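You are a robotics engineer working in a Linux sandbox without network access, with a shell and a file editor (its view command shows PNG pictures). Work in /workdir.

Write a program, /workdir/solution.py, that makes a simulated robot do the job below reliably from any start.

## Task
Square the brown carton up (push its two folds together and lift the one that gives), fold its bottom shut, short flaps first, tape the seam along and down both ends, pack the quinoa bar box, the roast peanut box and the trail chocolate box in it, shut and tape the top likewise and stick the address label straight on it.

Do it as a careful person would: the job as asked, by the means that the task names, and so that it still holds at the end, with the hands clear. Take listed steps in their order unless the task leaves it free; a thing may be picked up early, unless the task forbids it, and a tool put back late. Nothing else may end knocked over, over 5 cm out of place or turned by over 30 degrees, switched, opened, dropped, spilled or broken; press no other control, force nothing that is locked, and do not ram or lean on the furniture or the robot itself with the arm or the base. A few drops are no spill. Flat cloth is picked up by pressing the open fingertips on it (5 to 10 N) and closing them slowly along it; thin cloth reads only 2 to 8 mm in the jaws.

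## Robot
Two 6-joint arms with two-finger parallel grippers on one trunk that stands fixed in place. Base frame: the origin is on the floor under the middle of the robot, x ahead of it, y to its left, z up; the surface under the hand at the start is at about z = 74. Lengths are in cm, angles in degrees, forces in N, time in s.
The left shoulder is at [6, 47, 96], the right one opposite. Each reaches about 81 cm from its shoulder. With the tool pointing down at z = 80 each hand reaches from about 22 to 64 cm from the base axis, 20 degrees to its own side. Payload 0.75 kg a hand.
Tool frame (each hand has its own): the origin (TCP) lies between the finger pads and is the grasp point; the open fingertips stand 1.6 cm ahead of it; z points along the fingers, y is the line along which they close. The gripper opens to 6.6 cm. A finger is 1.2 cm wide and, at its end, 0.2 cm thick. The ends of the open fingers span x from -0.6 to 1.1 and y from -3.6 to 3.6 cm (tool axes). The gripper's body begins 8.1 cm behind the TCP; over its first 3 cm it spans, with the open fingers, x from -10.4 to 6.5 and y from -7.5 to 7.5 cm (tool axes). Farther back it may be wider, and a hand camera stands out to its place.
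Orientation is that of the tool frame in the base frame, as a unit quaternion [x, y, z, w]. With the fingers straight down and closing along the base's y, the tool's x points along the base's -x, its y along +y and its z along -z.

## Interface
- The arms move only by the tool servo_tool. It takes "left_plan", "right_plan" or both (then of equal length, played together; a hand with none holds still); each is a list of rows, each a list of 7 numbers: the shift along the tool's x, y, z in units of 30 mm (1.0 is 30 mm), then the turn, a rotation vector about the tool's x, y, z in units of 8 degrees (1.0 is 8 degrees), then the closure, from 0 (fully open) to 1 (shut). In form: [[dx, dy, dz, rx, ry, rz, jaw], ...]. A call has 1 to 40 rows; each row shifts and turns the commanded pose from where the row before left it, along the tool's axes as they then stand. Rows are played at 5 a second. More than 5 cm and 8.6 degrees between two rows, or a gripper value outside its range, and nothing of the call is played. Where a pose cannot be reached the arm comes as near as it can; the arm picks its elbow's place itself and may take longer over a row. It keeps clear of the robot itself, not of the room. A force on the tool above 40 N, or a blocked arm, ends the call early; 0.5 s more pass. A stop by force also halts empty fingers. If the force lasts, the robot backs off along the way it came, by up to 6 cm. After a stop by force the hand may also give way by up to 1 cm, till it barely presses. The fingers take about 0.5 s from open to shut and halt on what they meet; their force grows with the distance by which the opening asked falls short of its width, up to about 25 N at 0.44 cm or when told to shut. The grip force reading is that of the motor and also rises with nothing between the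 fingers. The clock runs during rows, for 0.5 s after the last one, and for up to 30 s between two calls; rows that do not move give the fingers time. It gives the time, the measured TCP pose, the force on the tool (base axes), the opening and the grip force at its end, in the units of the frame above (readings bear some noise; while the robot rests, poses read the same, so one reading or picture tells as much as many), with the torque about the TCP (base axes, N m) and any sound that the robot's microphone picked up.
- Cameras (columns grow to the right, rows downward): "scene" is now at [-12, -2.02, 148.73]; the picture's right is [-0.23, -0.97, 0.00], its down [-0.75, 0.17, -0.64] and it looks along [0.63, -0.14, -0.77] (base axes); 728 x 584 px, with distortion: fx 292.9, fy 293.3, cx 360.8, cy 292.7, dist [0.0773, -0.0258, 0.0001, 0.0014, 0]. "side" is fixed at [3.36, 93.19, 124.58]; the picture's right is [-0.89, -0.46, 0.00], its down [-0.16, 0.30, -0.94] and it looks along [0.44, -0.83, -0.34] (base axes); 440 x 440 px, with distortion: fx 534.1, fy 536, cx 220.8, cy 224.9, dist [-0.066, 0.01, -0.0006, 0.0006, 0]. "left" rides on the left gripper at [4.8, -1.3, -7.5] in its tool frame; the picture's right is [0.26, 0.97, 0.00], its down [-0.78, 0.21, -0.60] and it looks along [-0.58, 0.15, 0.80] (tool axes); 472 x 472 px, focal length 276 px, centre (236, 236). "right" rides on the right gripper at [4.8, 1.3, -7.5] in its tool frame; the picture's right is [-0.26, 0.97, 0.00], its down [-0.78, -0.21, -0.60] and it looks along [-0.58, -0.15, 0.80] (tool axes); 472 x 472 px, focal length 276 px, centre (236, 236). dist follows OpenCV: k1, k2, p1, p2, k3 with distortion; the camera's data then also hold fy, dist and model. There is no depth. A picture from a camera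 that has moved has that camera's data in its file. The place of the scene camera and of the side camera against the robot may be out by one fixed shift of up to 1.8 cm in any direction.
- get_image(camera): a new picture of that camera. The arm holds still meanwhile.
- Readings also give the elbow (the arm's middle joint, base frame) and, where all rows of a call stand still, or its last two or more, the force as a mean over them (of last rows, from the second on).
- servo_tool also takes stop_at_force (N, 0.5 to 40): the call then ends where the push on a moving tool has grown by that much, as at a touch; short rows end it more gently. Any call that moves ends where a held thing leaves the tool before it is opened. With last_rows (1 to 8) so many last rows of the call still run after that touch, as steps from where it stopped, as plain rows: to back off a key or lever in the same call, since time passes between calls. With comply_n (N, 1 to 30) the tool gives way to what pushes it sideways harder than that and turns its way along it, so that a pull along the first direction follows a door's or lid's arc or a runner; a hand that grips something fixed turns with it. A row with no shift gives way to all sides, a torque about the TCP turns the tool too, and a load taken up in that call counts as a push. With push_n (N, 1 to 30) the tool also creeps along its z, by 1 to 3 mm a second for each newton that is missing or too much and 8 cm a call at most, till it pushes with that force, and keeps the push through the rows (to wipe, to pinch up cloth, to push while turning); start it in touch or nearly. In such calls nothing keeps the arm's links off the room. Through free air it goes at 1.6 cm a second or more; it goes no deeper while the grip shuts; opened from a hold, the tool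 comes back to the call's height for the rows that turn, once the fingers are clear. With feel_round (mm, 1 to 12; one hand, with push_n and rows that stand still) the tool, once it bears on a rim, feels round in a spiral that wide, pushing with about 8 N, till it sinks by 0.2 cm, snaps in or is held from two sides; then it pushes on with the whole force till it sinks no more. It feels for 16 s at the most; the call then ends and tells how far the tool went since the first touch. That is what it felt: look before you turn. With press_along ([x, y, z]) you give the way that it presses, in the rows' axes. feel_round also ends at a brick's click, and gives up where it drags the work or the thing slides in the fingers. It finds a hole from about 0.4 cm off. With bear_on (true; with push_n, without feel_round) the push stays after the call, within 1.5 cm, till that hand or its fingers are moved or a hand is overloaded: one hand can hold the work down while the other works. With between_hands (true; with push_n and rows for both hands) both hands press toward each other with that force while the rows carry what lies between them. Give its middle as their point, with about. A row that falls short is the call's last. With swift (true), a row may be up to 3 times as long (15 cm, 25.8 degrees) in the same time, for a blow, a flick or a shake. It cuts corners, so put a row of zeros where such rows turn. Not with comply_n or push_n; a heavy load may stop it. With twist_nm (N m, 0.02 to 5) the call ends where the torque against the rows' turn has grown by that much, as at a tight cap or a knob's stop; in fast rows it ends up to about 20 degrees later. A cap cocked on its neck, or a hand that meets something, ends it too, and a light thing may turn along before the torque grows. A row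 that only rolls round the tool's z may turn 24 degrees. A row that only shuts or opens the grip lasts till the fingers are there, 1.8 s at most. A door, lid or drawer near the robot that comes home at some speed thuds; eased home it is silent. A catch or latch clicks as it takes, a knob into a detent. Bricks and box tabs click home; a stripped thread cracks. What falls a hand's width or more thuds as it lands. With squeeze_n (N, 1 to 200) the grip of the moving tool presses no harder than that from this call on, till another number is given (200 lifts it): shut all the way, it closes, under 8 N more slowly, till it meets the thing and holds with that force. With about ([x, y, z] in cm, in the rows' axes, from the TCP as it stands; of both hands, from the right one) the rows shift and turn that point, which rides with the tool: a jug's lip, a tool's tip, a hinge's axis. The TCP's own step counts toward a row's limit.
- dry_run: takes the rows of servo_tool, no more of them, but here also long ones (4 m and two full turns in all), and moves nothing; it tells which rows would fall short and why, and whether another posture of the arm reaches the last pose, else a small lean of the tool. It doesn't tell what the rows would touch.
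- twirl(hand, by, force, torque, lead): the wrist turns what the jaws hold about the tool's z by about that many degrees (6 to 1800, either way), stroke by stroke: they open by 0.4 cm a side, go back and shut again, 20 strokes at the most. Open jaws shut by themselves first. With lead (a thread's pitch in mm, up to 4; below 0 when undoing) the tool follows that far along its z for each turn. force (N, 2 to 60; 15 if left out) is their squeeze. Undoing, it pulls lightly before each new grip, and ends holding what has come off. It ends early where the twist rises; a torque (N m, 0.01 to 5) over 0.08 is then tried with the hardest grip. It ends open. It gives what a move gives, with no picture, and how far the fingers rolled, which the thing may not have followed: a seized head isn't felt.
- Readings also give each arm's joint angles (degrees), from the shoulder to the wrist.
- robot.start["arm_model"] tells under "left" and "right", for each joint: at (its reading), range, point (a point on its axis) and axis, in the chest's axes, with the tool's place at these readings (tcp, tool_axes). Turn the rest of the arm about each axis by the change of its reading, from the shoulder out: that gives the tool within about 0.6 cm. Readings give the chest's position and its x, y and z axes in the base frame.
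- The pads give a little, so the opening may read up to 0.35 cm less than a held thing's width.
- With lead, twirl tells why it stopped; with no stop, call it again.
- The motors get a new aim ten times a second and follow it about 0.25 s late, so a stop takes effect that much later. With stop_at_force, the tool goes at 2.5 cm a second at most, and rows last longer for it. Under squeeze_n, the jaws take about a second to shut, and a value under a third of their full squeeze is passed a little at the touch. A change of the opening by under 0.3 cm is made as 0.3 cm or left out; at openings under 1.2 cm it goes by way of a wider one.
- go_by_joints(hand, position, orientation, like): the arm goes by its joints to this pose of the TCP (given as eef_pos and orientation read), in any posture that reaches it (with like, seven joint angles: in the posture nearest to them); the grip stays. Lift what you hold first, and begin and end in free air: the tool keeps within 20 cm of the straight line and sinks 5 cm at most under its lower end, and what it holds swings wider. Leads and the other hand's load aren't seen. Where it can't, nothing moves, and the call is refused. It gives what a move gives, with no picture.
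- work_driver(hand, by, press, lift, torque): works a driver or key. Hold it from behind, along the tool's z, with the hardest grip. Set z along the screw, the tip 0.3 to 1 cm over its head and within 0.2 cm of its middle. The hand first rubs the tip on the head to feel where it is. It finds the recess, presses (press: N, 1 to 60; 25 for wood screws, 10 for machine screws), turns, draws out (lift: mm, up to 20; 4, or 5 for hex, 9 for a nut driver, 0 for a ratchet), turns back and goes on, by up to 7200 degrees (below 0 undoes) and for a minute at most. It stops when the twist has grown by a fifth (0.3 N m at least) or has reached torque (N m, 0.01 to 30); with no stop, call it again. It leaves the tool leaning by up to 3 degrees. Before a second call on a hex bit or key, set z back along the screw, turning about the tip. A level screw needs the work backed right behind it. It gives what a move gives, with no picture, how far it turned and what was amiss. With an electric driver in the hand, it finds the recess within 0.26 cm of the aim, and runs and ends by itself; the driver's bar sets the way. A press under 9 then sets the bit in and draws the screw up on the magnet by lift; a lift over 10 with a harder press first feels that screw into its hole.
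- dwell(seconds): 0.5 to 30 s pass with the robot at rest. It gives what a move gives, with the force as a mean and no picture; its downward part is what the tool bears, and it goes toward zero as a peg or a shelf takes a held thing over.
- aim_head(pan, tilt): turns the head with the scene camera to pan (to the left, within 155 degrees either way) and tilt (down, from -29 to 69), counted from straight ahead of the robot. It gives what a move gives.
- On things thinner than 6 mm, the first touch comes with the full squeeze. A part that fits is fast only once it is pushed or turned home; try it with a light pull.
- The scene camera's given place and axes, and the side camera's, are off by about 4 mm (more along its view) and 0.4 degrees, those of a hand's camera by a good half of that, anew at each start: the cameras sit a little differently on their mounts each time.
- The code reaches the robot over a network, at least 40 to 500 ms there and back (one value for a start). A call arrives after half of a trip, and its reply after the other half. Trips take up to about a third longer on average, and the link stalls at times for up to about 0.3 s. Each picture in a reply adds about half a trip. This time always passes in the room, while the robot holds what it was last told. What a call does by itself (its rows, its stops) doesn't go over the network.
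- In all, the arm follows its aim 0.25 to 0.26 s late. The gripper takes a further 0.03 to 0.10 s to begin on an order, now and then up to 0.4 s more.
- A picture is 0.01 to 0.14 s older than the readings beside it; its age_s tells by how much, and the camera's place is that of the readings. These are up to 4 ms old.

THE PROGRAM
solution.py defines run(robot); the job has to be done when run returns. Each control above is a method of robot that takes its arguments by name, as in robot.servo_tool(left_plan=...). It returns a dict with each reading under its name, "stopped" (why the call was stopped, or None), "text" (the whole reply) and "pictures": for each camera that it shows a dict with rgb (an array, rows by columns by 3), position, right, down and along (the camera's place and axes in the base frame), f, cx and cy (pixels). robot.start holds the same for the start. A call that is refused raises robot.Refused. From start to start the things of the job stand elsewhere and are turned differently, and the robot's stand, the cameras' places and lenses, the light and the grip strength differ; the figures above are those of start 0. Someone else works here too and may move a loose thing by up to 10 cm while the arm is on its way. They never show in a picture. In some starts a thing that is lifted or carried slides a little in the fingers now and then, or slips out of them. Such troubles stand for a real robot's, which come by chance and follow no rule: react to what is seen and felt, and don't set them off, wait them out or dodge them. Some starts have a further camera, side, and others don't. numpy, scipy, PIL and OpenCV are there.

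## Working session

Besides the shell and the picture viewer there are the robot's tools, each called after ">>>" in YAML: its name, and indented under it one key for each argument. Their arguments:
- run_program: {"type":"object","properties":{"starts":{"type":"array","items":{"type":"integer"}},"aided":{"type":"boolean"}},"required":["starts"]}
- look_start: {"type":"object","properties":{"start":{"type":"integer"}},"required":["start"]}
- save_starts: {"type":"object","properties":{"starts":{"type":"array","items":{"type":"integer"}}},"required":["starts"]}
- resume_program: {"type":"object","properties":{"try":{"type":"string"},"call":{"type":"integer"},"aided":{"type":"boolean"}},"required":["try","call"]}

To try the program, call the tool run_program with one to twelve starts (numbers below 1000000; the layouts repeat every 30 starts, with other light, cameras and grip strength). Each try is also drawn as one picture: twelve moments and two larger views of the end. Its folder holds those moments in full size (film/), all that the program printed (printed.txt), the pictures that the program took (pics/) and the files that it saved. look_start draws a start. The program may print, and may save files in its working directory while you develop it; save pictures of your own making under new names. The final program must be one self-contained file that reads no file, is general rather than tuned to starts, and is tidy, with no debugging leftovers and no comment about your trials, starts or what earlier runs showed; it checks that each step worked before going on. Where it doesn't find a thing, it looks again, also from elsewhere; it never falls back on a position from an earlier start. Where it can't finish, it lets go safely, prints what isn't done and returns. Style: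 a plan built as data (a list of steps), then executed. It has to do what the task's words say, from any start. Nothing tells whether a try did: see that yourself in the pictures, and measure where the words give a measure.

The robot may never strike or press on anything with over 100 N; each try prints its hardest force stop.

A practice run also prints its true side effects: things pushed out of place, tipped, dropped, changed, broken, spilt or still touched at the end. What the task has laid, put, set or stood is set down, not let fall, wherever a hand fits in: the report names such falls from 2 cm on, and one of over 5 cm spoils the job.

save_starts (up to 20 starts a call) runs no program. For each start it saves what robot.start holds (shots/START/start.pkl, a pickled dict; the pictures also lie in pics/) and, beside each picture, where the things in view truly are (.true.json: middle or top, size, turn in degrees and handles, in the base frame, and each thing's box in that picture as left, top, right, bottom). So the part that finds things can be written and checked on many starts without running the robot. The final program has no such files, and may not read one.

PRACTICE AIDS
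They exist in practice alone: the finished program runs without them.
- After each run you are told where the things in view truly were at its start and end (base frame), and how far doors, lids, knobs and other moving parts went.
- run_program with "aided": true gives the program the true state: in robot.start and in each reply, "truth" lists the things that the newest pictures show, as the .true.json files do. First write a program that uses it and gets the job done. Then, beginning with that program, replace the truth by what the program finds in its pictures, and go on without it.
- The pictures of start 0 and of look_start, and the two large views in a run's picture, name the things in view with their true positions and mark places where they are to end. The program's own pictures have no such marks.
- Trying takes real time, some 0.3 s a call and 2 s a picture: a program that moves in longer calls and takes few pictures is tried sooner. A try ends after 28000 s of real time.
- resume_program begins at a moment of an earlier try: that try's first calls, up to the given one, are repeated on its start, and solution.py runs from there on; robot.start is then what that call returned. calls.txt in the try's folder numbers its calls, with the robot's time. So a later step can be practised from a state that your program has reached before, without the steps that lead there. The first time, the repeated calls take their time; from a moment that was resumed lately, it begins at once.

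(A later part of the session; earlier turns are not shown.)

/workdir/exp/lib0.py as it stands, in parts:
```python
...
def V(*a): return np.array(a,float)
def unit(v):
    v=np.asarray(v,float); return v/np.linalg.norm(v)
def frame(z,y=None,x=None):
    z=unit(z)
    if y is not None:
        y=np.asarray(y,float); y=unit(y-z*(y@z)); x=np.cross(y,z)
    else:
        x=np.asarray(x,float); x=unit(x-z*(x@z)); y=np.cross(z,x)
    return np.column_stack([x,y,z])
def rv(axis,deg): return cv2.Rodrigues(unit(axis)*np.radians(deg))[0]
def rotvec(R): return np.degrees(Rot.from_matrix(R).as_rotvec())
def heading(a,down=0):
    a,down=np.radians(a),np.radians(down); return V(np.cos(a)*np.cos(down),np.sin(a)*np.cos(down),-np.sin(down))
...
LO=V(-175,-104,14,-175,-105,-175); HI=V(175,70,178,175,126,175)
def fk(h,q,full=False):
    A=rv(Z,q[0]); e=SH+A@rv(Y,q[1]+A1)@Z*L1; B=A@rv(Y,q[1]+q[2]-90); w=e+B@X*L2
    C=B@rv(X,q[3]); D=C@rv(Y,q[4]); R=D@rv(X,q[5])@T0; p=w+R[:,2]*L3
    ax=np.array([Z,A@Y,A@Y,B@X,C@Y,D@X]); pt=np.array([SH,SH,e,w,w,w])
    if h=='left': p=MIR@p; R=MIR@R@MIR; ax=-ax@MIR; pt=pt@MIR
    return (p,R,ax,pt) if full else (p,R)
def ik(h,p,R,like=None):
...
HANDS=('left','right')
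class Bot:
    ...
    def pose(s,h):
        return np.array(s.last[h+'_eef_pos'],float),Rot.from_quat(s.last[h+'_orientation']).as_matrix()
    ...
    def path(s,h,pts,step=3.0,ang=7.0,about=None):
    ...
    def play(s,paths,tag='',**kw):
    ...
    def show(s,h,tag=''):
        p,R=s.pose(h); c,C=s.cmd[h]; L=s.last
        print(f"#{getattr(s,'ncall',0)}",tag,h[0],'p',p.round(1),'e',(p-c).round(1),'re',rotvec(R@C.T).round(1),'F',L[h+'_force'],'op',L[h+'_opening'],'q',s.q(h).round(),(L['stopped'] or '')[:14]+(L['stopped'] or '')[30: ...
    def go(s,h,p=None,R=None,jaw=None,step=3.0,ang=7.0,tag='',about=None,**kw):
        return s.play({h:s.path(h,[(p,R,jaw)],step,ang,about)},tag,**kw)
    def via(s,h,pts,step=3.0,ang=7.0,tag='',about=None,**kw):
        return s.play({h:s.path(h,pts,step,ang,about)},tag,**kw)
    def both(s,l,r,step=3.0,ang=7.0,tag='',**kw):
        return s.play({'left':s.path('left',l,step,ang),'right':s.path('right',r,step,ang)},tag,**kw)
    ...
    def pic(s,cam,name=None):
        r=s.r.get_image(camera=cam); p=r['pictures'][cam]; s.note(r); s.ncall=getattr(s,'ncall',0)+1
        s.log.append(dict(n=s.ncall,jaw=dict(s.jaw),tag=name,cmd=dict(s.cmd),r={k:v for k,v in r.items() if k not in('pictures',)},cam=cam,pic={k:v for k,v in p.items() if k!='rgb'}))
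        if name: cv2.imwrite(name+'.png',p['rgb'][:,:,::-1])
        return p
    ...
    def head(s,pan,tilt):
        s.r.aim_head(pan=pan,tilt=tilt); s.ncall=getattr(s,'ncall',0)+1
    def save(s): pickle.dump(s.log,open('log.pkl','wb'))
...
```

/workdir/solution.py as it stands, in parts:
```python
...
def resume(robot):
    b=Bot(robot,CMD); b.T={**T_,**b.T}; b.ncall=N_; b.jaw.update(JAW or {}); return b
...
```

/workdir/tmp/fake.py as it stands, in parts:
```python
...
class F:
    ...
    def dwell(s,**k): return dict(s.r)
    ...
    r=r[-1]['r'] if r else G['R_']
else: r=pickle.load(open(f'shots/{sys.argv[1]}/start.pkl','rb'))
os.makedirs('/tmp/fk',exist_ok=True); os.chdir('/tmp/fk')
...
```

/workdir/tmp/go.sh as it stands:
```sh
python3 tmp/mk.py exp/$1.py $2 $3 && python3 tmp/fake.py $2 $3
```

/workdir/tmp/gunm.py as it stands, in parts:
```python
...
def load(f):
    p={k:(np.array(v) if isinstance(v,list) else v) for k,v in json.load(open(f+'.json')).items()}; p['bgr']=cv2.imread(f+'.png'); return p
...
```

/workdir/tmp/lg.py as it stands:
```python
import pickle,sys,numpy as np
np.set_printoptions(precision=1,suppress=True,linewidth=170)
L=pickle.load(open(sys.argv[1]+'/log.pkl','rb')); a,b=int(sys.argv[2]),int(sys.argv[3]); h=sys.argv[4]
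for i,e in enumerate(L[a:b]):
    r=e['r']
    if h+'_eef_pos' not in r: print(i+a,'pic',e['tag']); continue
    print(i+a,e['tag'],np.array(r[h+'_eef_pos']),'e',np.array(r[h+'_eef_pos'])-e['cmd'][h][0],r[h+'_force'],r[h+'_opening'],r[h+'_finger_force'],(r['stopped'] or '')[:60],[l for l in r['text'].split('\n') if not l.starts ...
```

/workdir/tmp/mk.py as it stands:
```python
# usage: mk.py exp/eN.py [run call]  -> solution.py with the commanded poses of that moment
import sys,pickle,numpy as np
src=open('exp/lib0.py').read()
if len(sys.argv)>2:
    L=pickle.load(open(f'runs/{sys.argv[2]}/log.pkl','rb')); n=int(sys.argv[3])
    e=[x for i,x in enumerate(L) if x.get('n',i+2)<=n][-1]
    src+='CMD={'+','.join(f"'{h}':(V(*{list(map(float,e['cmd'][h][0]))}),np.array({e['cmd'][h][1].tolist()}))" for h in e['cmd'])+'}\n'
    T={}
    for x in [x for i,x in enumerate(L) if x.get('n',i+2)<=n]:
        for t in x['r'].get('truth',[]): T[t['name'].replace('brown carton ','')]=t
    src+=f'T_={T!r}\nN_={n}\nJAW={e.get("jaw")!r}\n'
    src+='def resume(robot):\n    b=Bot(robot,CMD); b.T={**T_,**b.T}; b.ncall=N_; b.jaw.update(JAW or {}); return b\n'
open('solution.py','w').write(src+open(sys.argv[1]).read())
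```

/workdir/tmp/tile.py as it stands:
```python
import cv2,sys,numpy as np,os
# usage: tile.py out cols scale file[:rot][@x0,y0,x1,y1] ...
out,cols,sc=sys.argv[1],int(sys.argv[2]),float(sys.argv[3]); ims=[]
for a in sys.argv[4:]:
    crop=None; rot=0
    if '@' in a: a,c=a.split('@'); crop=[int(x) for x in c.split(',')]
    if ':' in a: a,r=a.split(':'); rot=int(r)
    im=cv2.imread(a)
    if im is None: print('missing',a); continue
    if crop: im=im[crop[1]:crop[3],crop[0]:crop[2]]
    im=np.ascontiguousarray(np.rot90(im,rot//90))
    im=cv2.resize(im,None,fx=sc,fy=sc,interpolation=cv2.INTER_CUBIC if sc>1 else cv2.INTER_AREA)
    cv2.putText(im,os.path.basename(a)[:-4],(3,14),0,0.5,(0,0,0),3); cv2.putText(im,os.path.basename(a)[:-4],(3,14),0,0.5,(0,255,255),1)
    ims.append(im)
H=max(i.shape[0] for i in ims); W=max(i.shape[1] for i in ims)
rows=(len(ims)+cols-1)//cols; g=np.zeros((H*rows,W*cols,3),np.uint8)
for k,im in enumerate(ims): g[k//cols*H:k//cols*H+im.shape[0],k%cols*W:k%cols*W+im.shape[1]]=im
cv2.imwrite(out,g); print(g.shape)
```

>>> resume_program:
  try: "014_start3"
  call: 48
  aided: true

```text
start 3: the program ran to its end; ended at 111 s after 24 calls; force stops 0; side effects: none; picture: runs/017_start3/film.png
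truly, at the start (base frame, cm): brown carton middle [51.4, -16.3, 74.2], turned -88.0 degrees; quinoa bar box middle [41.2, 2.2, 75.9], turned -38.0 degrees; brown carton inside top [46.9, -16.4, 81.8], turned -88.0 degrees; roast peanut box middle [41.7, 12.8, 76.0], turned -13.0 degrees; trail chocolate box middle [53.0, 5.4, 75.5], turned -83.0 degrees; address label middle [62.7, 4.5, 81.5], turned -84.0 degrees; brown carton back wall middle [51.9, -31.2, 75.1], turned to 178.0 degrees (shut 90.0, open 0.0); brown carton back bottom flap middle [43.0, -31.5, 75.1], turned to 0.0 degrees (shut 90.0, open 0.0); brown carton right bottom flap middle [43.5, -35.0, 74.4], turned to -0.0 degrees (shut 90.0, open 0.0); brown carton back top flap middle [60.7, -31.0, 75.1], turned to 0.0 degrees (shut 90.0, open 0.0); red tape gun middle [51.3, -49.6, 76.9], turned 15.0 degrees; brown carton front bottom flap middle [42.5, -16.5, 74.2], turned to 0.0 degrees (shut 90.0, open 0.0); brown carton left wall middle [51.3, -12.8, 74.8], turned to 2.0 degrees (shut 90.0, open 0.0); brown carton left bottom flap middle [42.8, -13.0, 74.8], turned to 0.0 degrees (shut 90.0, open 0.0); brown carton front top flap middle [60.3, -16.0, 74.2], turned to 0.0 degrees (shut 90.0, open 0.0); brown carton left top flap middle [59.8, -12.5, 74.8], turned to 0.0 degrees (shut 90.0, open 0.0)
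truly, at the end (base frame, cm): brown carton middle [44.5, -10.5, 74.2], turned -95.0 degrees; quinoa bar box middle [47.2, 27.9, 75.9], turned -91.0 degrees; brown carton inside top [40.1, -10.1, 81.8], turned -95.0 degrees; roast peanut box middle [37.7, 27.2, 76.0], turned -91.0 degrees; trail chocolate box middle [57.6, 28.5, 75.5], turned -91.0 degrees; address label middle [62.7, 4.5, 81.5], turned -84.0 degrees; brown carton right wall middle [42.9, -28.9, 75.3], turned to 8.7 degrees (shut 90.0, open 0.0); brown carton right bottom flap middle [34.4, -28.1, 75.3], turned to -0.0 degrees (shut 90.0, open 0.0); brown carton back wall middle [43.2, -25.3, 76.8], turned to 171.3 degrees (shut 90.0, open 0.0); brown carton back bottom flap middle [34.4, -24.5, 76.8], turned to 0.0 degrees (shut 90.0, open 0.0); brown carton right top flap middle [51.4, -29.6, 75.3], turned to -0.0 degrees (shut 90.0, open 0.0); brown carton back top flap middle [52.1, -26.1, 76.8], turned to 0.0 degrees (shut 90.0, open 0.0); red tape gun middle [51.3, -49.6, 76.9], turned 15.0 degrees; label feeder middle [65.3, 4.8, 77.7], turned -84.0 degrees; brown carton left wall middle [44.8, -6.9, 75.7], turned to 8.7 degrees (shut 90.0, open 0.0); brown carton left top flap middle [53.3, -7.7, 75.7], turned to 0.0 degrees (shut 90.0, open 0.0)
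truly, parts that move: brown carton back wall turns from 90 (shut) to 0 (open) degrees: 178 at the start, 92.9 to 178 on the way, 171.3 at the end; brown carton back bottom flap turns from 90 (shut) to 0 (open) degrees: 0 at the start, 0 to 0 on the way, 0 at the end; brown carton right bottom flap turns from 90 (shut) to 0 (open) degrees: -0 at the start, -0 to -0 on the way, -0 at the end; brown carton back top flap turns from 90 (shut) to 0 (open) degrees: 0 at the start, 0 to 0 on the way, 0 at the end; brown carton front bottom flap turns from 90 (shut) to 0 (open) degrees: 0 at the start, 0 to 0 on the way, 0 at the end; brown carton left wall turns from 90 (shut) to 0 (open) degrees: 2 at the start, 2 to 87.1 on the way, 8.7 at the end; brown carton left bottom flap turns from 90 (shut) to 0 (open) degrees: 0 at the start, 0 to 0 on the way, 0 at the end; brown carton front top flap turns from 90 (shut) to 0 (open) degrees: 0 at the start, 0 to 0 on the way, 0 at the end
50 rest 29.8 [41.8, -14.2, 74.2] -96.0 0 R [0.45 0.09 0.39] [1.4, 0.1, -0.1] L [-3.0, 4.7, 5.1]
(array([-12.92,  39.88, 124.23,  80.16,  77.19, -73.79]), np.float64(33.44138500596025))
52 v 26.6 [42.8, -13.2, 74.2] -94.0 0 R [ 2.15 -3.85  1.01] [-0.6, -20.6, 9.6] L [-5.5, 14.3, 14.1]
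#53  r p [ 42.3 -38.5  82.6] e [  1.8 -11.   -5.1] re [18.3 -6.3 -7.9] F [-1.8, 0.1, 2.9] op 3.4 q [-18.  37. 124.  83.  76. -73.] stopped in row the arm was blocked (hand on something outsi
54 v70 25.5 [43.3, -12.9, 74.2] -95.0 0 R [0. 0. 0.] [-1.8, 0.1, 2.9] L [-0.8, 1.5, 0.9]
#55  r p [ 44.3 -32.1  89.1] e [ 3.4 -7.5  1.1] re [ 6.4 -4.6 -8.6] F [0.5, -0.2, 0.9] op 4.01 q [ -1.  15. 124.  76.  54. -43.] stopped in row: the arm was blocked (hand on something outs
56 v85 52.8 [44.4, -11.8, 74.2] -95.0 0 R [0. 0. 0.] [0.5, -0.2, 0.9] L [-0.8, 0.4, 0.7]
58 away 30.0 [44.4, -11.7, 74.2] -95.0 0 R [-0.02 -0.03 -0.01] [1.4, -0.2, 1.5] L [4.3, -1.8, -2.4]
60 o100 30.0 [44.4, -11.7, 74.2] -95.0 0 R [-0.61 -0.13 -0.41] [-2.9, -1.2, 0.4] L [4.6, -1.3, -2.7]
62 o110 30.0 [44.4, -11.7, 74.2] -95.0 0 R [-0.58 -0.12 -0.26] [-3.2, -1.7, -0.1] L [4.6, -1.5, -2.5]
64 o125 30.0 [44.4, -11.7, 74.2] -95.0 0 R [-0.52 -0.24 -0.29] [-3.6, -3.0, 0.4] L [4.5, -1.5, -2.7]
66 o145 22.2 [44.5, -11.1, 74.2] -95.0 0 R [-0.48 -0.27 -0.32] [-3.2, -3.7, 1.1] L [4.4, -2.5, -2.4]
68 o165 7.1 [44.6, -10.5, 74.2] -95.0 0 R [-0.45 -0.26 -0.34] [-3.0, -3.0, 1.2] L [5.6, -2.1, -2.3]
70 r165 8.7 [44.5, -10.5, 74.2] -95.0 0 R [-0.62  0.32 -0.85] [-0.3, 0.7, -2.0] L [5.4, -1.5, -2.4]
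72 e 8.7 [44.5, -10.5, 74.2] -95.0 0 R [-0.6   0.31 -0.81] [-0.3, -0.1, -2.6] L [4.0, -2.8, -3.0]
```

```bash
cd /workdir; cat > exp/e10.py <<'E'
def run(robot):
    b=resume(robot); b.quiet=True
    def st(tag):
        b.pic('scene',tag); L=b.last; print(b.ncall,tag,b.T['left wall']['now'],b.T['brown carton']['centre'],b.T['brown carton']['yaw'],b.T['brown carton']['tilt'],'R',b.pose('right')[0]-b.cmd['right'][0],L['right_force'],'L',L['left_force'])
    p,RR=b.cmd['right']; pl,RL=b.cmd['left']
    c=b.T['brown carton']; a=heading(c['yaw']); o=V(*c['centre'][:2],74)-11*a
    TL=V(-.3,0,1.6); L=lambda p:(p-RL@TL,RL,0)
    t=o+a*8+Z*15.1
    b.via('left',[L(o-a*14+Z*20),L(t+Z*4),L(t+Z*1.5)]); b.go('left',*L(t-Z*.9),step=.4); st('lp')
    b.via('right',[(p+Z*2.5,RR,0),(p+Z*2.5-a*3,RR,0)],step=1); st('rup'); b.go('right',p-a*3,step=.5); st('rp')
    b.via('left',[L(t+Z*3),L(o-a*16+Z*22)]); st('away')
    C=p-a*3+Z*.0-15*(a*np.cos(np.radians(101))+Z*np.sin(np.radians(101)))
    arc=lambda th,dz=0:(C+15*(a*np.cos(np.radians(th))+Z*np.sin(np.radians(th)))-Z*dz,RR,0)
    prev=100
    for top in(105,115,130,150,165):
        b.via('right',[arc(t,.3) for t in range(prev+5,top+1,5)],step=1.5); st(f'o{top}'); prev=top
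    b.via('right',[arc(t,0) for t in range(160,69,-5)]+[arc(70,-6)],step=1.5); st(f'r{top}')
    b.dwell(10); st('e')
    b.save()
E
sh tmp/go.sh e10 014_start3 52
```

```text
kinematics ok
```

>>> resume_program:
  try: "014_start3"
  call: 52
  aided: true

```text
start 3: the program ran to its end; ended at 106 s after 23 calls; force stops 3, the hardest at 45 N; side effects: parcel back is still touched; picture: runs/018_start3/film.png
truly, at the start (base frame, cm): brown carton middle [51.4, -16.3, 74.2], turned -88.0 degrees; quinoa bar box middle [41.2, 2.2, 75.9], turned -38.0 degrees; brown carton inside top [46.9, -16.4, 81.8], turned -88.0 degrees; roast peanut box middle [41.7, 12.8, 76.0], turned -13.0 degrees; trail chocolate box middle [53.0, 5.4, 75.5], turned -83.0 degrees; address label middle [62.7, 4.5, 81.5], turned -84.0 degrees; brown carton back wall middle [51.9, -31.2, 75.1], turned to 178.0 degrees (shut 90.0, open 0.0); brown carton back bottom flap middle [43.0, -31.5, 75.1], turned to 0.0 degrees (shut 90.0, open 0.0); brown carton right bottom flap middle [43.5, -35.0, 74.4], turned to -0.0 degrees (shut 90.0, open 0.0); brown carton back top flap middle [60.7, -31.0, 75.1], turned to 0.0 degrees (shut 90.0, open 0.0); red tape gun middle [51.3, -49.6, 76.9], turned 15.0 degrees; brown carton front bottom flap middle [42.5, -16.5, 74.2], turned to 0.0 degrees (shut 90.0, open 0.0); brown carton left wall middle [51.3, -12.8, 74.8], turned to 2.0 degrees (shut 90.0, open 0.0); brown carton left bottom flap middle [42.8, -13.0, 74.8], turned to 0.0 degrees (shut 90.0, open 0.0); brown carton front top flap middle [60.3, -16.0, 74.2], turned to 0.0 degrees (shut 90.0, open 0.0); brown carton left top flap middle [59.8, -12.5, 74.8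], turned to 0.0 degrees (shut 90.0, open 0.0)
truly, at the end (base frame, cm): brown carton middle [44.2, -8.5, 74.2], turned -93.0 degrees; quinoa bar box middle [47.2, 27.9, 75.9], turned -91.0 degrees; brown carton inside top [39.7, -8.2, 81.8], turned -93.0 degrees; roast peanut box middle [37.7, 27.2, 76.0], turned -91.0 degrees; trail chocolate box middle [57.6, 28.5, 75.5], turned -91.0 degrees; address label middle [62.7, 4.5, 81.5], turned -84.0 degrees; brown carton right wall middle [43.8, -14.3, 79.8], turned to 135.0 degrees (shut 90.0, open 0.0); brown carton back wall middle [44.8, 2.1, 85.1], turned to 45.0 degrees (shut 90.0, open 0.0); brown carton right top flap middle [52.3, -14.8, 79.8], turned to -0.0 degrees (shut 90.0, open 0.0); brown carton back top flap middle [53.7, 1.6, 85.2], turned to -1.3 degrees (shut 90.0, open 0.0); brown carton right bottom flap middle [35.3, -13.8, 79.8], turned to -0.0 degrees (shut 90.0, open 0.0); brown carton back bottom flap middle [35.9, 2.7, 85.1], turned to 0.0 degrees (shut 90.0, open 0.0); brown carton front top flap middle [53.0, -9.0, 74.2], turned to 0.0 degrees (shut 90.0, open 0.0); brown carton front bottom flap middle [35.3, -7.9, 74.2], turned to 0.1 degrees (shut 90.0, open 0.0); brown carton left wall middle [45.2, 7.9, 79.5], turned to 135.0 degrees (shut 90.0, open 0.0); brown carton left top flap middle [53.6, 7.4, 79.6], turned to 1.1 degrees (shut 90.0, open 0.0)
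truly, parts that move: brown carton back wall turns from 90 (shut) to 0 (open) degrees: 178 at the start, 45 to 178 on the way, 45 at the end; brown carton back bottom flap turns from 90 (shut) to 0 (open) degrees: 0 at the start, 0 to 0 on the way, 0 at the end; brown carton right bottom flap turns from 90 (shut) to 0 (open) degrees: -0 at the start, -0 to -0 on the way, -0 at the end; brown carton back top flap turns from 90 (shut) to 0 (open) degrees: 0 at the start, -1.6 to 0 on the way, -1.3 at the end; brown carton front bottom flap turns from 90 (shut) to 0 (open) degrees: 0 at the start, 0 to 0.1 on the way, 0.1 at the end; brown carton left wall turns from 90 (shut) to 0 (open) degrees: 2 at the start, 2 to 135 on the way, 135 at the end; brown carton left bottom flap turns from 90 (shut) to 0 (open) degrees: 0 at the start, 0 to 0 on the way, 0 at the end; brown carton front top flap turns from 90 (shut) to 0 (open) degrees: 0 at the start, 0 to 0 on the way, 0 at the end
55 lp 103.2 [41.9, -13.3, 74.2] -97.0 0 R [ 0.2  -0.11  0.44] [-1.6, -1.1, 0.3] L [1.8, -1.9, 5.5]
57 rup 103.3 [41.9, -13.3, 74.2] -97.0 0 R [-0.21 -0.18  0.12] [-3.7, -2.4, -0.3] L [1.2, -0.9, 6.3]
59 rp 105.5 [41.9, -13.3, 74.2] -97.0 0 R [0.34 0.49 1.28] [1.2, 1.7, 8.2] L [1.1, -0.6, 4.5]
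61 away 105.6 [41.9, -13.3, 74.2] -97.0 0 R [0.34 0.53 1.26] [1.2, 0.9, 8.8] L [5.4, -3.1, -1.1]
63 o105 109.6 [41.9, -13.3, 74.2] -97.0 0 R [0.34 0.46 1.47] [0.4, 0.8, 12.0] L [4.8, -2.6, -0.6]
65 o115 125.1 [41.4, -14.7, 74.2] -98.0 0 R [0.04 0.19 0.62] [-1.7, -0.6, 3.1] L [4.4, -2.7, -1.0]
67 o130 135.0 [42.0, -13.9, 74.2] -98.0 0 R [ 0.45 -0.29  0.96] [-5.6, -5.5, 9.7] L [4.6, -2.2, 0.1]
#68  r p [43.7 -9.3 87. ] e [ 1.3 -0.1  4.9] re [ 3.4 -2.1 -1.8] F [4.2, 3.5, 2.8] op 6.6 q [ 35.  28.  97.  49.  36. -84.] stopped in row the force on the tool passed its limit at 44
69 o150 135.0 [43.2, -10.2, 74.2] -94.0 0 R [0. 0. 0.] [4.2, 3.5, 2.8] L [-1.5, -0.1, -0.7]
#70  r p [44.  -8.7 87. ] e [ 1.4 -0.9  8.6] re [ 4.2 -2.5 -2.1] F [2.7, 2.5, 0.9] op 6.6 q [ 36.  28.  96.  50.  36. -84.] stopped in row the force on the tool passed its limit at 45
71 o165 135.0 [43.5, -9.6, 74.2] -93.0 0 R [0. 0. 0.] [2.7, 2.5, 0.9] L [-0.5, 0.2, 0.0]
#72  r p [44.6 -7.7 87. ] e [ 4.4 19.5 -7.9] re [ 5.9 -2.5 -4. ] F [2.8, 3.8, 2.8] op 6.6 q [ 36.  30.  95.  52.  34. -84.] stopped in row the force on the tool passed its limit at 44
73 r165 135.0 [44.2, -8.5, 74.2] -93.0 0 R [0. 0. 0.] [2.8, 3.8, 2.8] L [-1.0, 0.5, -1.0]
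75 e 135.0 [44.2, -8.5, 74.2] -93.0 0 R [0.   0.   0.01] [3.1, 1.9, 3.0] L [-0.4, 1.1, -0.4]
```

```bash
cd /workdir; cat > exp/e10.py <<'E'
def run(robot):
    b=resume(robot); b.quiet=True
    def st(tag):
        b.pic('scene',tag); L=b.last; print(b.ncall,tag,b.T['left wall']['now'],b.T['brown carton']['centre'],b.T['brown carton']['yaw'],b.T['brown carton']['tilt'],'R',b.pose('right')[0]-b.cmd['right'][0],L['right_force'])
    p,RR=b.cmd['right']; pl,RL=b.cmd['left']
    c=b.T['brown carton']; a=heading(c['yaw'])
    C=p-15*(a*np.cos(np.radians(135))+Z*np.sin(np.radians(135)))
    arc=lambda th,dz=0:(C+15*(a*np.cos(np.radians(th))+Z*np.sin(np.radians(th)))-Z*dz,RR,0)
    b.via('right',[arc(t,0) for t in range(130,94,-5)],step=1.5); st('r95')
    b.via('right',[arc(90,-.5),arc(85,-1),arc(80,-2),arc(80,-6)],step=1.5); st('r')
    b.dwell(20); st('e')
    th=b.T['left wall']['now']
    b.via('right',[arc(th,-2),arc(th,0)],step=.7); st('p')
    b.via('right',[arc(t,.3) for t in np.linspace(th,133,12)],step=1.5); st('o'); b.dwell(10)
    b.via('right',[arc(t,0) for t in range(130,94,-5)]+[arc(90,-.5),arc(85,-1),arc(80,-2),arc(80,-6)],step=1.5); st('r2')
    b.save()
E
sh tmp/go.sh e10 018_start3 67
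```

```text
kinematics ok
```

>>> resume_program:
  try: "018_start3"
  call: 67
  aided: true

```text
start 3: the program ran to its end; ended at 135 s after 13 calls; force stops 0; side effects: none; picture: runs/019_start3/film.png
truly, at the start (base frame, cm): brown carton middle [51.4, -16.3, 74.2], turned -88.0 degrees; quinoa bar box middle [41.2, 2.2, 75.9], turned -38.0 degrees; brown carton inside top [46.9, -16.4, 81.8], turned -88.0 degrees; roast peanut box middle [41.7, 12.8, 76.0], turned -13.0 degrees; trail chocolate box middle [53.0, 5.4, 75.5], turned -83.0 degrees; address label middle [62.7, 4.5, 81.5], turned -84.0 degrees; brown carton back wall middle [51.9, -31.2, 75.1], turned to 178.0 degrees (shut 90.0, open 0.0); brown carton back bottom flap middle [43.0, -31.5, 75.1], turned to 0.0 degrees (shut 90.0, open 0.0); brown carton right bottom flap middle [43.5, -35.0, 74.4], turned to -0.0 degrees (shut 90.0, open 0.0); brown carton back top flap middle [60.7, -31.0, 75.1], turned to 0.0 degrees (shut 90.0, open 0.0); red tape gun middle [51.3, -49.6, 76.9], turned 15.0 degrees; brown carton front bottom flap middle [42.5, -16.5, 74.2], turned to 0.0 degrees (shut 90.0, open 0.0); brown carton left wall middle [51.3, -12.8, 74.8], turned to 2.0 degrees (shut 90.0, open 0.0); brown carton left bottom flap middle [42.8, -13.0, 74.8], turned to 0.0 degrees (shut 90.0, open 0.0); brown carton front top flap middle [60.3, -16.0, 74.2], turned to 0.0 degrees (shut 90.0, open 0.0); brown carton left top flap middle [59.8, -12.5, 74.8], turned to 0.0 degrees (shut 90.0, open 0.0)
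truly, at the end (base frame, cm): brown carton middle [40.8, -18.0, 74.2], turned -106.0 degrees; quinoa bar box middle [47.2, 27.9, 75.9], turned -91.0 degrees; brown carton inside top [36.5, -16.8, 81.8], turned -106.0 degrees; roast peanut box middle [37.7, 27.2, 76.0], turned -91.0 degrees; trail chocolate box middle [57.6, 28.5, 75.5], turned -91.0 degrees; address label middle [62.7, 4.5, 81.5], turned -84.0 degrees; brown carton back wall middle [41.0, -17.3, 89.5], turned to 87.4 degrees (shut 90.0, open 0.0); brown carton back top flap middle [49.5, -19.7, 89.5], turned to 0.0 degrees (shut 90.0, open 0.0); brown carton right wall middle [37.9, -28.4, 81.9], turned to 92.6 degrees (shut 90.0, open 0.0); brown carton back bottom flap middle [32.4, -14.9, 89.5], turned to 0.0 degrees (shut 90.0, open 0.0); brown carton right top flap middle [46.0, -30.7, 81.9], turned to -0.0 degrees (shut 90.0, open 0.0); brown carton right bottom flap middle [29.7, -26.1, 81.9], turned to -0.0 degrees (shut 90.0, open 0.0); brown carton left wall middle [43.9, -6.9, 81.9], turned to 92.6 degrees (shut 90.0, open 0.0); brown carton front top flap middle [49.4, -20.4, 74.3], turned to 1.2 degrees (shut 90.0, open 0.0); brown carton left top flap middle [52.1, -9.2, 81.9], turned to 0.0 degrees (shut 90.0, open 0.0); brown carton front bottom flap middle [32.3, -15.6, 74.2], turned to 0.0 degrees (shut 90.0, open 0.0)
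truly, parts that move: brown carton back wall turns from 90 (shut) to 0 (open) degrees: 178 at the start, 45 to 178 on the way, 87.4 at the end; brown carton back bottom flap turns from 90 (shut) to 0 (open) degrees: 0 at the start, 0 to 0 on the way, 0 at the end; brown carton right bottom flap turns from 90 (shut) to 0 (open) degrees: -0 at the start, -0 to -0 on the way, -0 at the end; brown carton back top flap turns from 90 (shut) to 0 (open) degrees: 0 at the start, 0 to 0 on the way, 0 at the end; brown carton front bottom flap turns from 90 (shut) to 0 (open) degrees: 0 at the start, 0 to 0 on the way, 0 at the end; brown carton left wall turns from 90 (shut) to 0 (open) degrees: 2 at the start, 2 to 135 on the way, 92.6 at the end; brown carton left bottom flap turns from 90 (shut) to 0 (open) degrees: 0 at the start, 0 to 0 on the way, 0 at the end; brown carton front top flap turns from 90 (shut) to 0 (open) degrees: 0 at the start, 0 to 1.2 on the way, 1.2 at the end
69 r95 105.0 [41.4, -15.0, 74.2] -101.0 0 R [-0.    0.82  0.49] [2.7, 3.4, 5.6]
71 r 79.9 [41.4, -15.0, 74.2] -100.0 0 R [-0.28  0.02 -0.8 ] [-0.2, 0.6, -3.0]
73 e 79.9 [41.4, -15.0, 74.2] -100.0 0 R [-0.28  0.01 -0.79] [0.7, 0.9, -2.6]
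75 p 80.4 [41.4, -15.0, 74.2] -100.0 0 R [0.25 0.21 0.94] [-1.6, -0.9, 8.5]
77 o 135.0 [41.1, -15.6, 74.2] -102.0 0 R [ 0.48 -0.37  0.9 ] [-4.5, -5.0, 9.8]
80 r2 92.6 [40.8, -18.0, 74.2] -106.0 0 R [-0.21 -0.02 -0.82] [0.3, 0.5, -3.1]
```

```bash
cd /workdir; cat > tmp/k1.py <<'E'
exec(open('exp/lib0.py').read())
for x0,y0 in((32.5,35.5),(27,25.5),(32,25.5)):
  for sg in(1,-1):
   for br in(0,1):
    a=heading(-90); n=np.cross(Z,a); c=V(x0+8,y0-49,89.4)
    R0=frame(n,sg*Z); R1=frame(-Z,sg*n); R2=rv(Z,-90)@R1
    keys=[(c-n*16,R0),(c-n*5,R0),(c-n*5+Z*6,rv(-a,25)@R0),(c+n*2+Z*9,rv(-a,60)@R0),(c+n*6+Z*5,R1),(V(x0+10,y0-50,94),R2),(V(x0+10,y0-50,91.5),R2)]
    q,d=ik('right',*keys[0]); 
    if br: q=V(*q[:3],(q[3]+360)%360-180,-q[4],(q[5]+360)%360-180)
    Q=[q]
    for (p,R),(p2,R2_) in zip(keys,keys[1:]):
        w=rotvec(R.T@R2_)
        for t in np.linspace(0,1,11)[1:]:
            q,d=ik('right',p+(p2-p)*t,R@cv2.Rodrigues(np.radians(w)*t)[0],q); Q.append(q)
    Q=np.array(Q); print(x0,y0,sg,br,Q.min(0).round(),Q.max(0).round(),np.abs(np.diff(Q,axis=0)).max().round(),Q[0].round())
E
python3 tmp/k1.py
```

```text
32.5 35.5 1 0 [  40.   11.   58. -105.   51. -176.] [ 93.  37. 123.   0.  91. 177.] 353.0 [  93.   35.  123.  -88.   91. -112.]
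32.5 35.5 1 1 [  40.   11.   58. -180.  -91.  -50.] [ 93.  37. 123. 178. -51.  68.] 358.0 [ 93.  35. 123.  92. -91.  68.]
32.5 35.5 -1 0 [  40.   11.   58. -105.   51.  -50.] [ 93.  37. 123.   0.  91.  68.] 9.0 [ 93.  35. 123. -88.  91.  68.]
32.5 35.5 -1 1 [  40.   11.   58. -180.  -91. -176.] [ 93.  37. 123. 178. -51. 177.] 358.0 [  93.   35.  123.   92.  -91. -112.]
27 25.5 1 0 [  34.   -8.   92. -100.   48. -178.] [107.  30. 145.   0.  92. 179.] 352.0 [107.  30. 142. -74.  92. -98.]
27 25.5 1 1 [  34.   -8.   92. -180.  -92.  -56.] [107.  30. 145. 178. -48.  83.] 358.0 [107.  30. 142. 106. -92.  82.]
27 25.5 -1 0 [  34.   -8.   92. -100.   48.  -56.] [107.  30. 145.   0.  92.  83.] 9.0 [107.  30. 142. -74.  92.  82.]
27 25.5 -1 1 [  34.   -8.   92. -180.  -92. -178.] [107.  30. 145. 178. -48. 179.] 358.0 [107.  30. 142. 106. -92. -98.]
32 25.5 1 0 [  30.   -4.   80. -111.   42. -176.] [ 95.  30. 144.   0.  91. 175.] 351.0 [ 95.  29. 144. -85.  91. -97.]
32 25.5 1 1 [  30.   -4.   80. -180.  -91.  -60.] [ 95.  30. 144. 178. -42.  83.] 358.0 [ 95.  29. 144.  95. -91.  83.]
32 25.5 -1 0 [  30.   -4.   80. -111.   42.  -60.] [ 95.  30. 144.   0.  91.  83.] 9.0 [ 95.  29. 144. -85.  91.  83.]
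32 25.5 -1 1 [  30.   -4.   80. -180.  -91. -176.] [ 95.  30. 144. 178. -42. 175.] 358.0 [ 95.  29. 144.  95. -91. -97.]
```

```bash
cd /workdir; cat >> exp/lib0.py <<'E'
def rz180(R): return R@np.diag([-1.,-1,1])
def glide(b,h,p,R,jaw=None):
    """rows from the commanded pose to (p,R): straight for the tip, joint-wise for the turn"""
    p0,R0=b.cmd[h]; q0=ik(h,p0,R0)[0]; q1=ik(h,p,R)[0]; jaw=b.jaw[h] if jaw is None else jaw
    n=max(2,int(np.abs(q1-q0).max()/10)+1)
    return [(p0+(p-p0)*t,fk(h,q0+(q1-q0)*t)[1],jaw) for t in np.linspace(0,1,n)[1:-1]]+[(p,R,jaw)]
def clamp(c,e,half,th,beta,squeeze):
    """tool poses that hold a body of middle c between its faces +-e (e points left); th: roll of the tips' line"""
    out={}; n=np.cross(e,Z); t=rv(e,th)@n; up=rv(e,th)@Z
    for h,s in(('left',1),('right',-1)):
        z=-s*e*np.cos(np.radians(beta))-up*np.sin(np.radians(beta)); R=frame(z,x=-up)
        out[h]=(c+s*e*(half-squeeze)-z*1.6,R,0)
    return out
def stat(b,tag):
    b.pic('scene',tag); c=b.T['brown carton']; L=b.last
    print(b.ncall,tag,c['centre'],c['yaw'],c['tilt'],{k.replace(' flap','').replace('bottom','b').replace('top','t'):v['now'] for k,v in b.T.items() if 'now' in v and abs(v['now'])>1.9 and k not in('back wall','right wall')},'F',np.round(L['left_force']),np.round(L['right_force']))
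E
cat > exp/e11.py <<'E'
def run(robot):
    b=resume(robot); b.quiet=True
    c=b.T['brown carton']; e=-heading(c['yaw']); m=V(*c['centre'][:2],81.7)+e*.3
    H=lambda *a:clamp(*a); two=lambda ks,**k:b.both([x['left'] for x in ks],[x['right'] for x in ks],**k)
    k=H(m+Z*12,e,11.3,-45,30,-4); b.both(glide(b,'left',*k['left']),glide(b,'right',*k['right']))
    two([H(m,e,11.3,-45,30,-3)]); stat(b,'a')
    two([H(m,e,11.3,-45,30,1.1)],step=.6); b.show('left'); b.show('right'); stat(b,'b')
    m2=V(42,-13,86.6); ks=[]
    for t in np.linspace(0,1,11)[1:]:
        th=90*t; ks.append(H(m+(m2-m)*t*V(1,1,0)+Z*(74-m[2]+7.7*np.cos(np.radians(th))+12.6*np.sin(np.radians(th))+2.),rv(Z,16*t)@e,11.3,th-45,30,1.1))
    two([H(m+Z*2.5,e,11.3,-45,30,1.1)]+ks[:5],step=1.5,ang=5); stat(b,'c')
    two(ks[5:],step=1.5,ang=5); stat(b,'d'); e=rv(Z,16)@e
    two([H(m2-Z*.3,e,11.3,45,30,1.1)],step=.5); b.show('left'); b.show('right'); stat(b,'e')
    two([H(m2-Z*.3,e,11.3,45,30,-1),H(m2,e,11.3,45,30,-5)],step=1); stat(b,'f')
    b.save()
E
sh tmp/go.sh e11 019_start3 80
```

```text
!! ik  left 2 / 5 d 47.8 [  39.71   43.55   87.02  104.51   42.24 -177.28]
!! ik  left 0 / 7 d 48.6 [ 40.78  50.47  84.43 110.01  42.77 176.25]
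!! ik  left 0 / 12 d 50.0 [  44.46   51.07   79.83  109.2    38.89 -179.37]
!! ik  right 6 / 12 d 25.4 [   6.99   10.51  141.71  104.37   51.33 -174.95]
```

```bash
cd /workdir; sed -i 's/R=frame(z,x=-up)$/R=frame(z,x=up)/' exp/lib0.py; sh tmp/go.sh e11 019_start3 80
```

```text
kinematics ok
```

>>> resume_program:
  try: "019_start3"
  call: 80
  aided: true

```text
start 3: the program ran to its end; ended at 154 s after 13 calls; force stops 1, the hardest at 43 N; side effects: parcel back top is still touched; picture: runs/020_start3/film.png
truly, at the start (base frame, cm): brown carton middle [51.4, -16.3, 74.2], turned -88.0 degrees; quinoa bar box middle [41.2, 2.2, 75.9], turned -38.0 degrees; brown carton inside top [46.9, -16.4, 81.8], turned -88.0 degrees; roast peanut box middle [41.7, 12.8, 76.0], turned -13.0 degrees; trail chocolate box middle [53.0, 5.4, 75.5], turned -83.0 degrees; address label middle [62.7, 4.5, 81.5], turned -84.0 degrees; brown carton back wall middle [51.9, -31.2, 75.1], turned to 178.0 degrees (shut 90.0, open 0.0); brown carton back bottom flap middle [43.0, -31.5, 75.1], turned to 0.0 degrees (shut 90.0, open 0.0); brown carton right bottom flap middle [43.5, -35.0, 74.4], turned to -0.0 degrees (shut 90.0, open 0.0); brown carton back top flap middle [60.7, -31.0, 75.1], turned to 0.0 degrees (shut 90.0, open 0.0); red tape gun middle [51.3, -49.6, 76.9], turned 15.0 degrees; brown carton front bottom flap middle [42.5, -16.5, 74.2], turned to 0.0 degrees (shut 90.0, open 0.0); brown carton left wall middle [51.3, -12.8, 74.8], turned to 2.0 degrees (shut 90.0, open 0.0); brown carton left bottom flap middle [42.8, -13.0, 74.8], turned to 0.0 degrees (shut 90.0, open 0.0); brown carton front top flap middle [60.3,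 -16.0, 74.2], turned to 0.0 degrees (shut 90.0, open 0.0); brown carton left top flap middle [59.8, -12.5, 74.8], turned to 0.0 degrees (shut 90.0, open 0.0)
truly, at the end (base frame, cm): brown carton middle [38.7, -19.7, 74.6], turned -100.0 degrees; quinoa bar box middle [47.2, 27.9, 75.9], turned -91.0 degrees; brown carton inside top [34.9, -19.0, 82.5], turned -100.0 degrees; roast peanut box middle [37.7, 27.2, 76.0], turned -91.0 degrees; trail chocolate box middle [57.6, 28.5, 75.5], turned -91.0 degrees; address label middle [62.7, 4.5, 81.5], turned -84.0 degrees; brown carton left wall middle [41.7, -6.6, 81.8], turned to 107.3 degrees (shut 90.0, open 0.0); brown carton back wall middle [40.6, -15.5, 89.2], turned to 72.7 degrees (shut 90.0, open 0.0); brown carton back top flap middle [49.3, -17.1, 88.1], turned to 6.5 degrees (shut 90.0, open 0.0); brown carton left bottom flap middle [33.4, -5.1, 82.5], turned to 0.0 degrees (shut 90.0, open 0.0); brown carton right wall middle [37.7, -28.6, 81.9], turned to 107.3 degrees (shut 90.0, open 0.0); brown carton right top flap middle [46.0, -30.1, 81.3], turned to 0.2 degrees (shut 90.0, open 0.0); brown carton left top flap middle [50.0, -8.1, 81.2], turned to -0.3 degrees (shut 90.0, open 0.0); brown carton back bottom flap middle [31.9, -13.9, 89.9], turned to 0.1 degrees (shut 90.0, open 0.0); brown carton right bottom flap middle [29.4, -27.1, 82.6], turned to -0.0 degrees (shut 90.0, open 0.0); brown carton front top flap middle [47.5, -21.3, 74.2], turned to 4.3 degrees (shut 90.0, open 0.0)
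truly, parts that move: brown carton back wall turns from 90 (shut) to 0 (open) degrees: 178 at the start, 45 to 178 on the way, 72.7 at the end; brown carton back bottom flap turns from 90 (shut) to 0 (open) degrees: 0 at the start, 0 to 0.1 on the way, 0.1 at the end; brown carton right bottom flap turns from 90 (shut) to 0 (open) degrees: -0 at the start, -0 to -0 on the way, -0 at the end; brown carton back top flap turns from 90 (shut) to 0 (open) degrees: 0 at the start, 0 to 8.7 on the way, 6.5 at the end; brown carton front bottom flap turns from 90 (shut) to 0 (open) degrees: 0 at the start, 0 to 0.9 on the way, 0.9 at the end; brown carton left wall turns from 90 (shut) to 0 (open) degrees: 2 at the start, 2 to 135 on the way, 107.3 at the end; brown carton left bottom flap turns from 90 (shut) to 0 (open) degrees: 0 at the start, 0 to 0 on the way, 0 at the end; brown carton front top flap turns from 90 (shut) to 0 (open) degrees: 0 at the start, 0 to 5.2 on the way, 4.3 at the end
83 a [40.8, -18.0, 74.2] -106.0 0 {'left wall': 92.6} F [-3.  2.  2.] [-2. -0.  2.]
#84  l p [45.2 -4.9 82.2] e [ 1.6  1.5 -0.1] re [ 0.6 -0.3  1.8] F [-1.4, 8.8, 1.4] op 6.6 q [ 42.  52.  80. 110.  39.  -2.] 
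#84  r p [ 37.6 -29.5  82.4] e [ 0.4 -0.8  0.1] re [-0.4 -0.5 -1.4] F [-3.7, -6.8, 2.6] op 6.59 q [  9.  29. 151. 139.  69. -50.] 
85 b [41.2, -17.0, 74.2] -107.0 0 {'left wall': 91.7} F [-1.  9.  1.] [-4. -7.  3.]
87 c [39.0, -19.6, 74.2] -101.0 0 {'left wall': 93.4} F [-1. -0. -2.] [-3.  1.  0.]
89 d [38.9, -19.6, 74.7] -101.0 5 {'back t': 8.6, 'front t': 5.2, 'left wall': 103.6} F [-5.  3.  1.] [ 1.  4. 20.]
#90  l p [42.2 -1.4 86.9] e [-0.4  0.   0.1] re [ 0.3  0.3 -0.7] F [-4.8, 3.4, 2.1] op 6.6 q [ 36.  53.  67.  78.  69. 114.] 
#90  r p [ 43.4 -22.7  91. ] e [0.9 1.9 4.2] re [  5.6 -10.5   2.8] F [-1.3, 8.4, 33.4] op 6.34 q [ 9. 35. 96. 68. 86. 84.] 
91 e [38.8, -19.7, 74.7] -101.0 5 {'back t': 8.0, 'front t': 5.1, 'left wall': 110.3} F [-5.  3.  2.] [-1.  8. 33.]
#92  l p [42.2  1.  86. ] e [-0.3 -3.7 -1.2] re [ 0.4  0.6 -0.7] F [-4.6, 3.0, 1.6] op 6.6 q [ 34.  52.  72.  78.  70. 110.] stopped in row the force on the tool passed its limit at 43
#92  r p [ 43.1 -23.5  91.4] e [0.5 7.2 4.3] re [  7.  -11.5   4.5] F [0.2, 0.8, 2.4] op 6.48 q [ 8. 34. 96. 67. 88. 82.] stopped in row the force on the tool passed its limit at 43
93 f [38.7, -19.7, 74.6] -100.0 4 {'back t': 6.5, 'front t': 4.4, 'left wall': 107.3} F [-5.  3.  2.] [0. 1. 2.]
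```

```bash
cd /workdir; R=runs/020_start3; ls $R/film; python3 tmp/tile.py tmp/a.png 2 2 $R/a.png@200,130,560,380 $R/b.png@200,130,560,380 $R/c.png@200,130,560,380 $R/d.png@200,130,560,380; python3 tmp/lg.py $R 0 8 left;python3 tmp/lg.py $R 0 8 right
```

```text
00_90s.png
01_115s.png
02_131s.png
03_135s.png
04_143s.png
05_143s.png
06_145s.png
07_148s.png
08_151s.png
09_152s.png
10_154s.png
11_154s.png
(1000, 1440, 3)
0  [44.7 -1.3 94.4] e [-0.3  0.2  0.1] [-3.3, 2.6, 0.8] 6.6 0.0  []
1  [44.5 -2.2 82.3] e [-0.1  0.3  0.1] [-2.7, 2.4, 2.4] 6.6 0.0  []
2 pic a
3  [45.2 -4.9 82.2] e [ 1.6  1.5 -0.1] [-1.4, 8.8, 1.4] 6.6 0.0  []
4 pic b
5  [42.6 -3.9 89.5] e [-0.5  0.  -1.6] [-0.8, -0.3, -2.5] 6.6 0.0  []
6 pic c
7  [42.2 -1.4 89.2] e [-0.3 -0.   0.1] [-4.7, 3.1, 0.8] 6.6 0.0  []
0  [ 35.9 -33.5  94.4] e [0.2 0.1 0.1] [3.5, -0.7, -3.0] 6.6 0.0  []
1  [ 36.1 -32.5  82.6] e [0.1 0.1 0.4] [-1.8, -0.5, 2.3] 6.6 0.1  []
2 pic a
3  [ 37.6 -29.5  82.4] e [ 0.4 -0.8  0.1] [-3.7, -6.8, 2.6] 6.59 0.0  []
4 pic b
5  [ 39.7 -26.8  91.3] e [-0.1  0.   0.1] [-3.4, 0.9, 0.3] 6.6 0.1  []
6 pic c
7  [ 43.5 -24.   91.6] e [0.9 0.6 2.4] [0.9, 3.6, 20.2] 6.42 0.1  []
```

View /workdir/tmp/a.png

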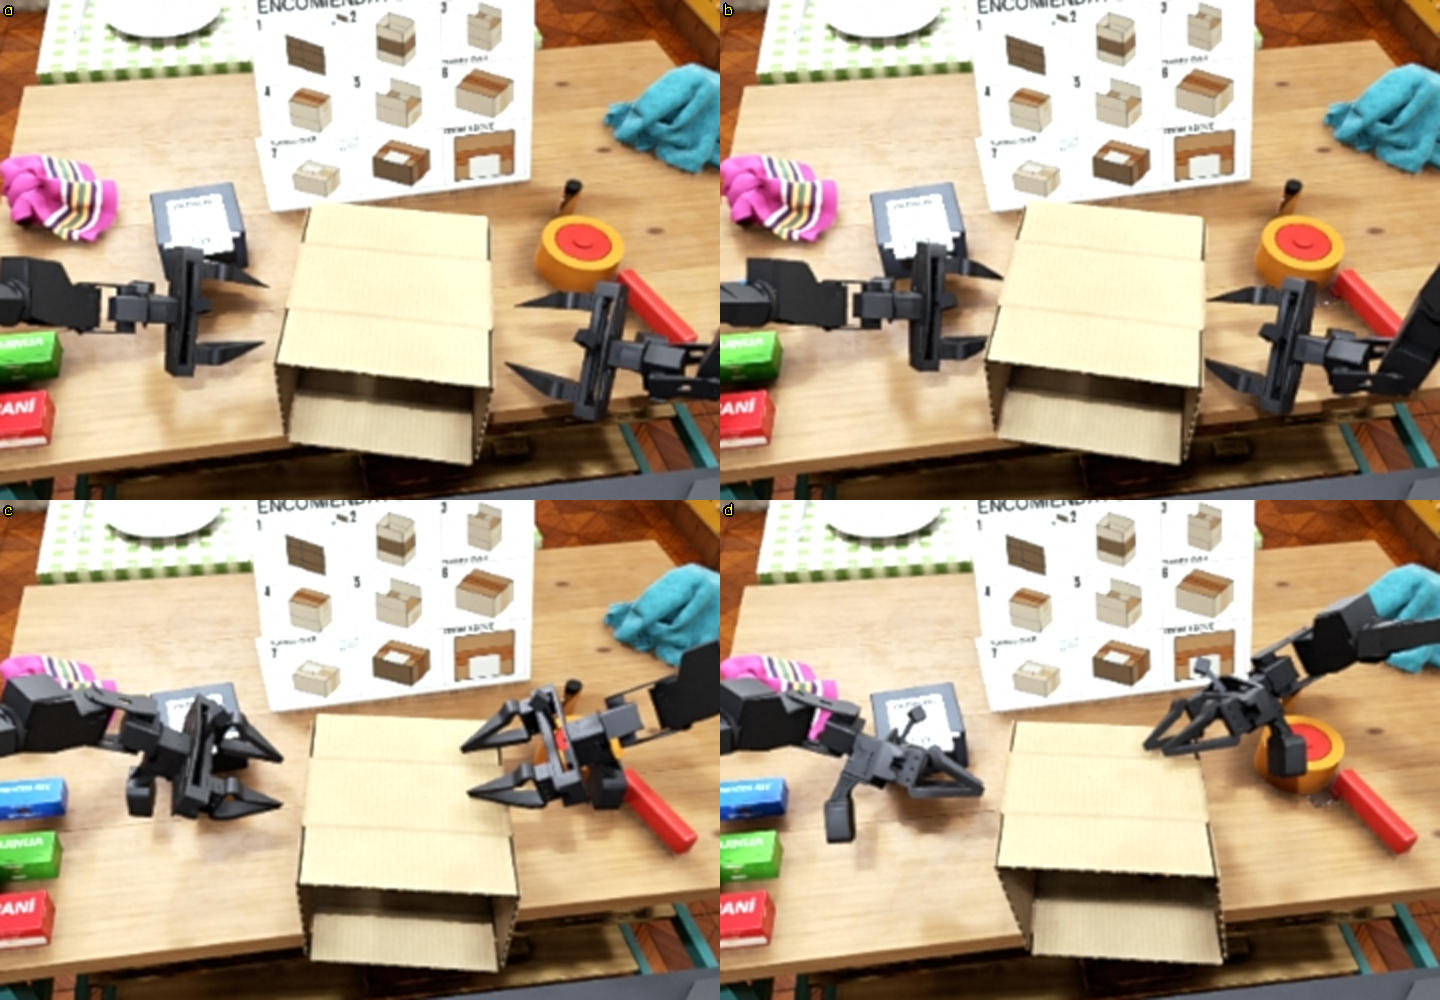

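```bash
cd /workdir; cat > exp/c1.py <<'E'
def run(robot):
    b=Bot(robot); b.quiet=True; rng=np.random.default_rng(1); rec=[]
    x0=b.T['quinoa bar box']['centre'][0]-8.5; y0=b.T['quinoa bar box']['centre'][1]+34
    b.head(-8,50); b.pic('scene','s0')
    def rand(h):
        s=1 if h=='left' else -1
        while True:
            p=V(x0+rng.uniform(0,22),(y0-rng.uniform(5,38)) if s>0 else (y0-rng.uniform(52,85)),rng.uniform(91,102))
            z=heading(-s*rng.uniform(0,110),rng.choice([90,80,65,50,35])); R=frame(z,x=-heading(-s*rng.uniform(-30,110))-Z*.5)
            q,d=ik(h,p,R)
            if d<58 and (q>LO+12).all() and (q<HI-8).all() and q[4]>20 and abs(q[3])<130: return p,R
    def mv(P):
        paths={h:b.path(h,P[h]) for h in HANDS}; Q={h:np.array([ik(h,*b.cmd[h])[0]]+[ik(h,p,R)[0] for p,R,j in paths[h]]) for h in HANDS}
        b.play(paths); rec.append({h:(Q[h],b.q(h),b.pose(h),b.last[h+'_force'],b.last[h+'_torque']) for h in HANDS})
    for k in range(18):
        g={h:rand(h) for h in HANDS}; mv({h:glide(b,h,*g[h]) for h in HANDS})
        for h in HANDS: b.pic(h,f'{h[0]}{k}')
        if k%3==0: b.pic('scene',f's{k+1}')
        for i in range(2):
            d=unit(rng.normal(size=3))*2.5 if i==0 else -d
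            mv({h:[(b.cmd[h][0]+d,None,None)] for h in HANDS})
    b.save(); pickle.dump(rec,open('rec.pkl','wb'))
E
python3 tmp/mk.py exp/c1.py; python3 - <<'E'
import pickle
r=pickle.load(open('/workdir/shots/3/start.pkl','rb')); print('truth' in r)
E
sed -i "s#^else: r=pickle.load(open(f'shots/{sys.argv\[1\]}/start.pkl','rb'))#else:\n    import json,glob; r=pickle.load(open(f'shots/{sys.argv[1]}/start.pkl','rb')); r['truth']=[t for f in glob.glob(f'shots/{sys.argv[1]}/pics/*.true.json') for t in json.load(open(f))['things']]#" tmp/fake.py; for s in 3 0 1; do python3 tmp/fake.py $s; done
```

```text
False
kinematics ok
kinematics ok
kinematics ok
```

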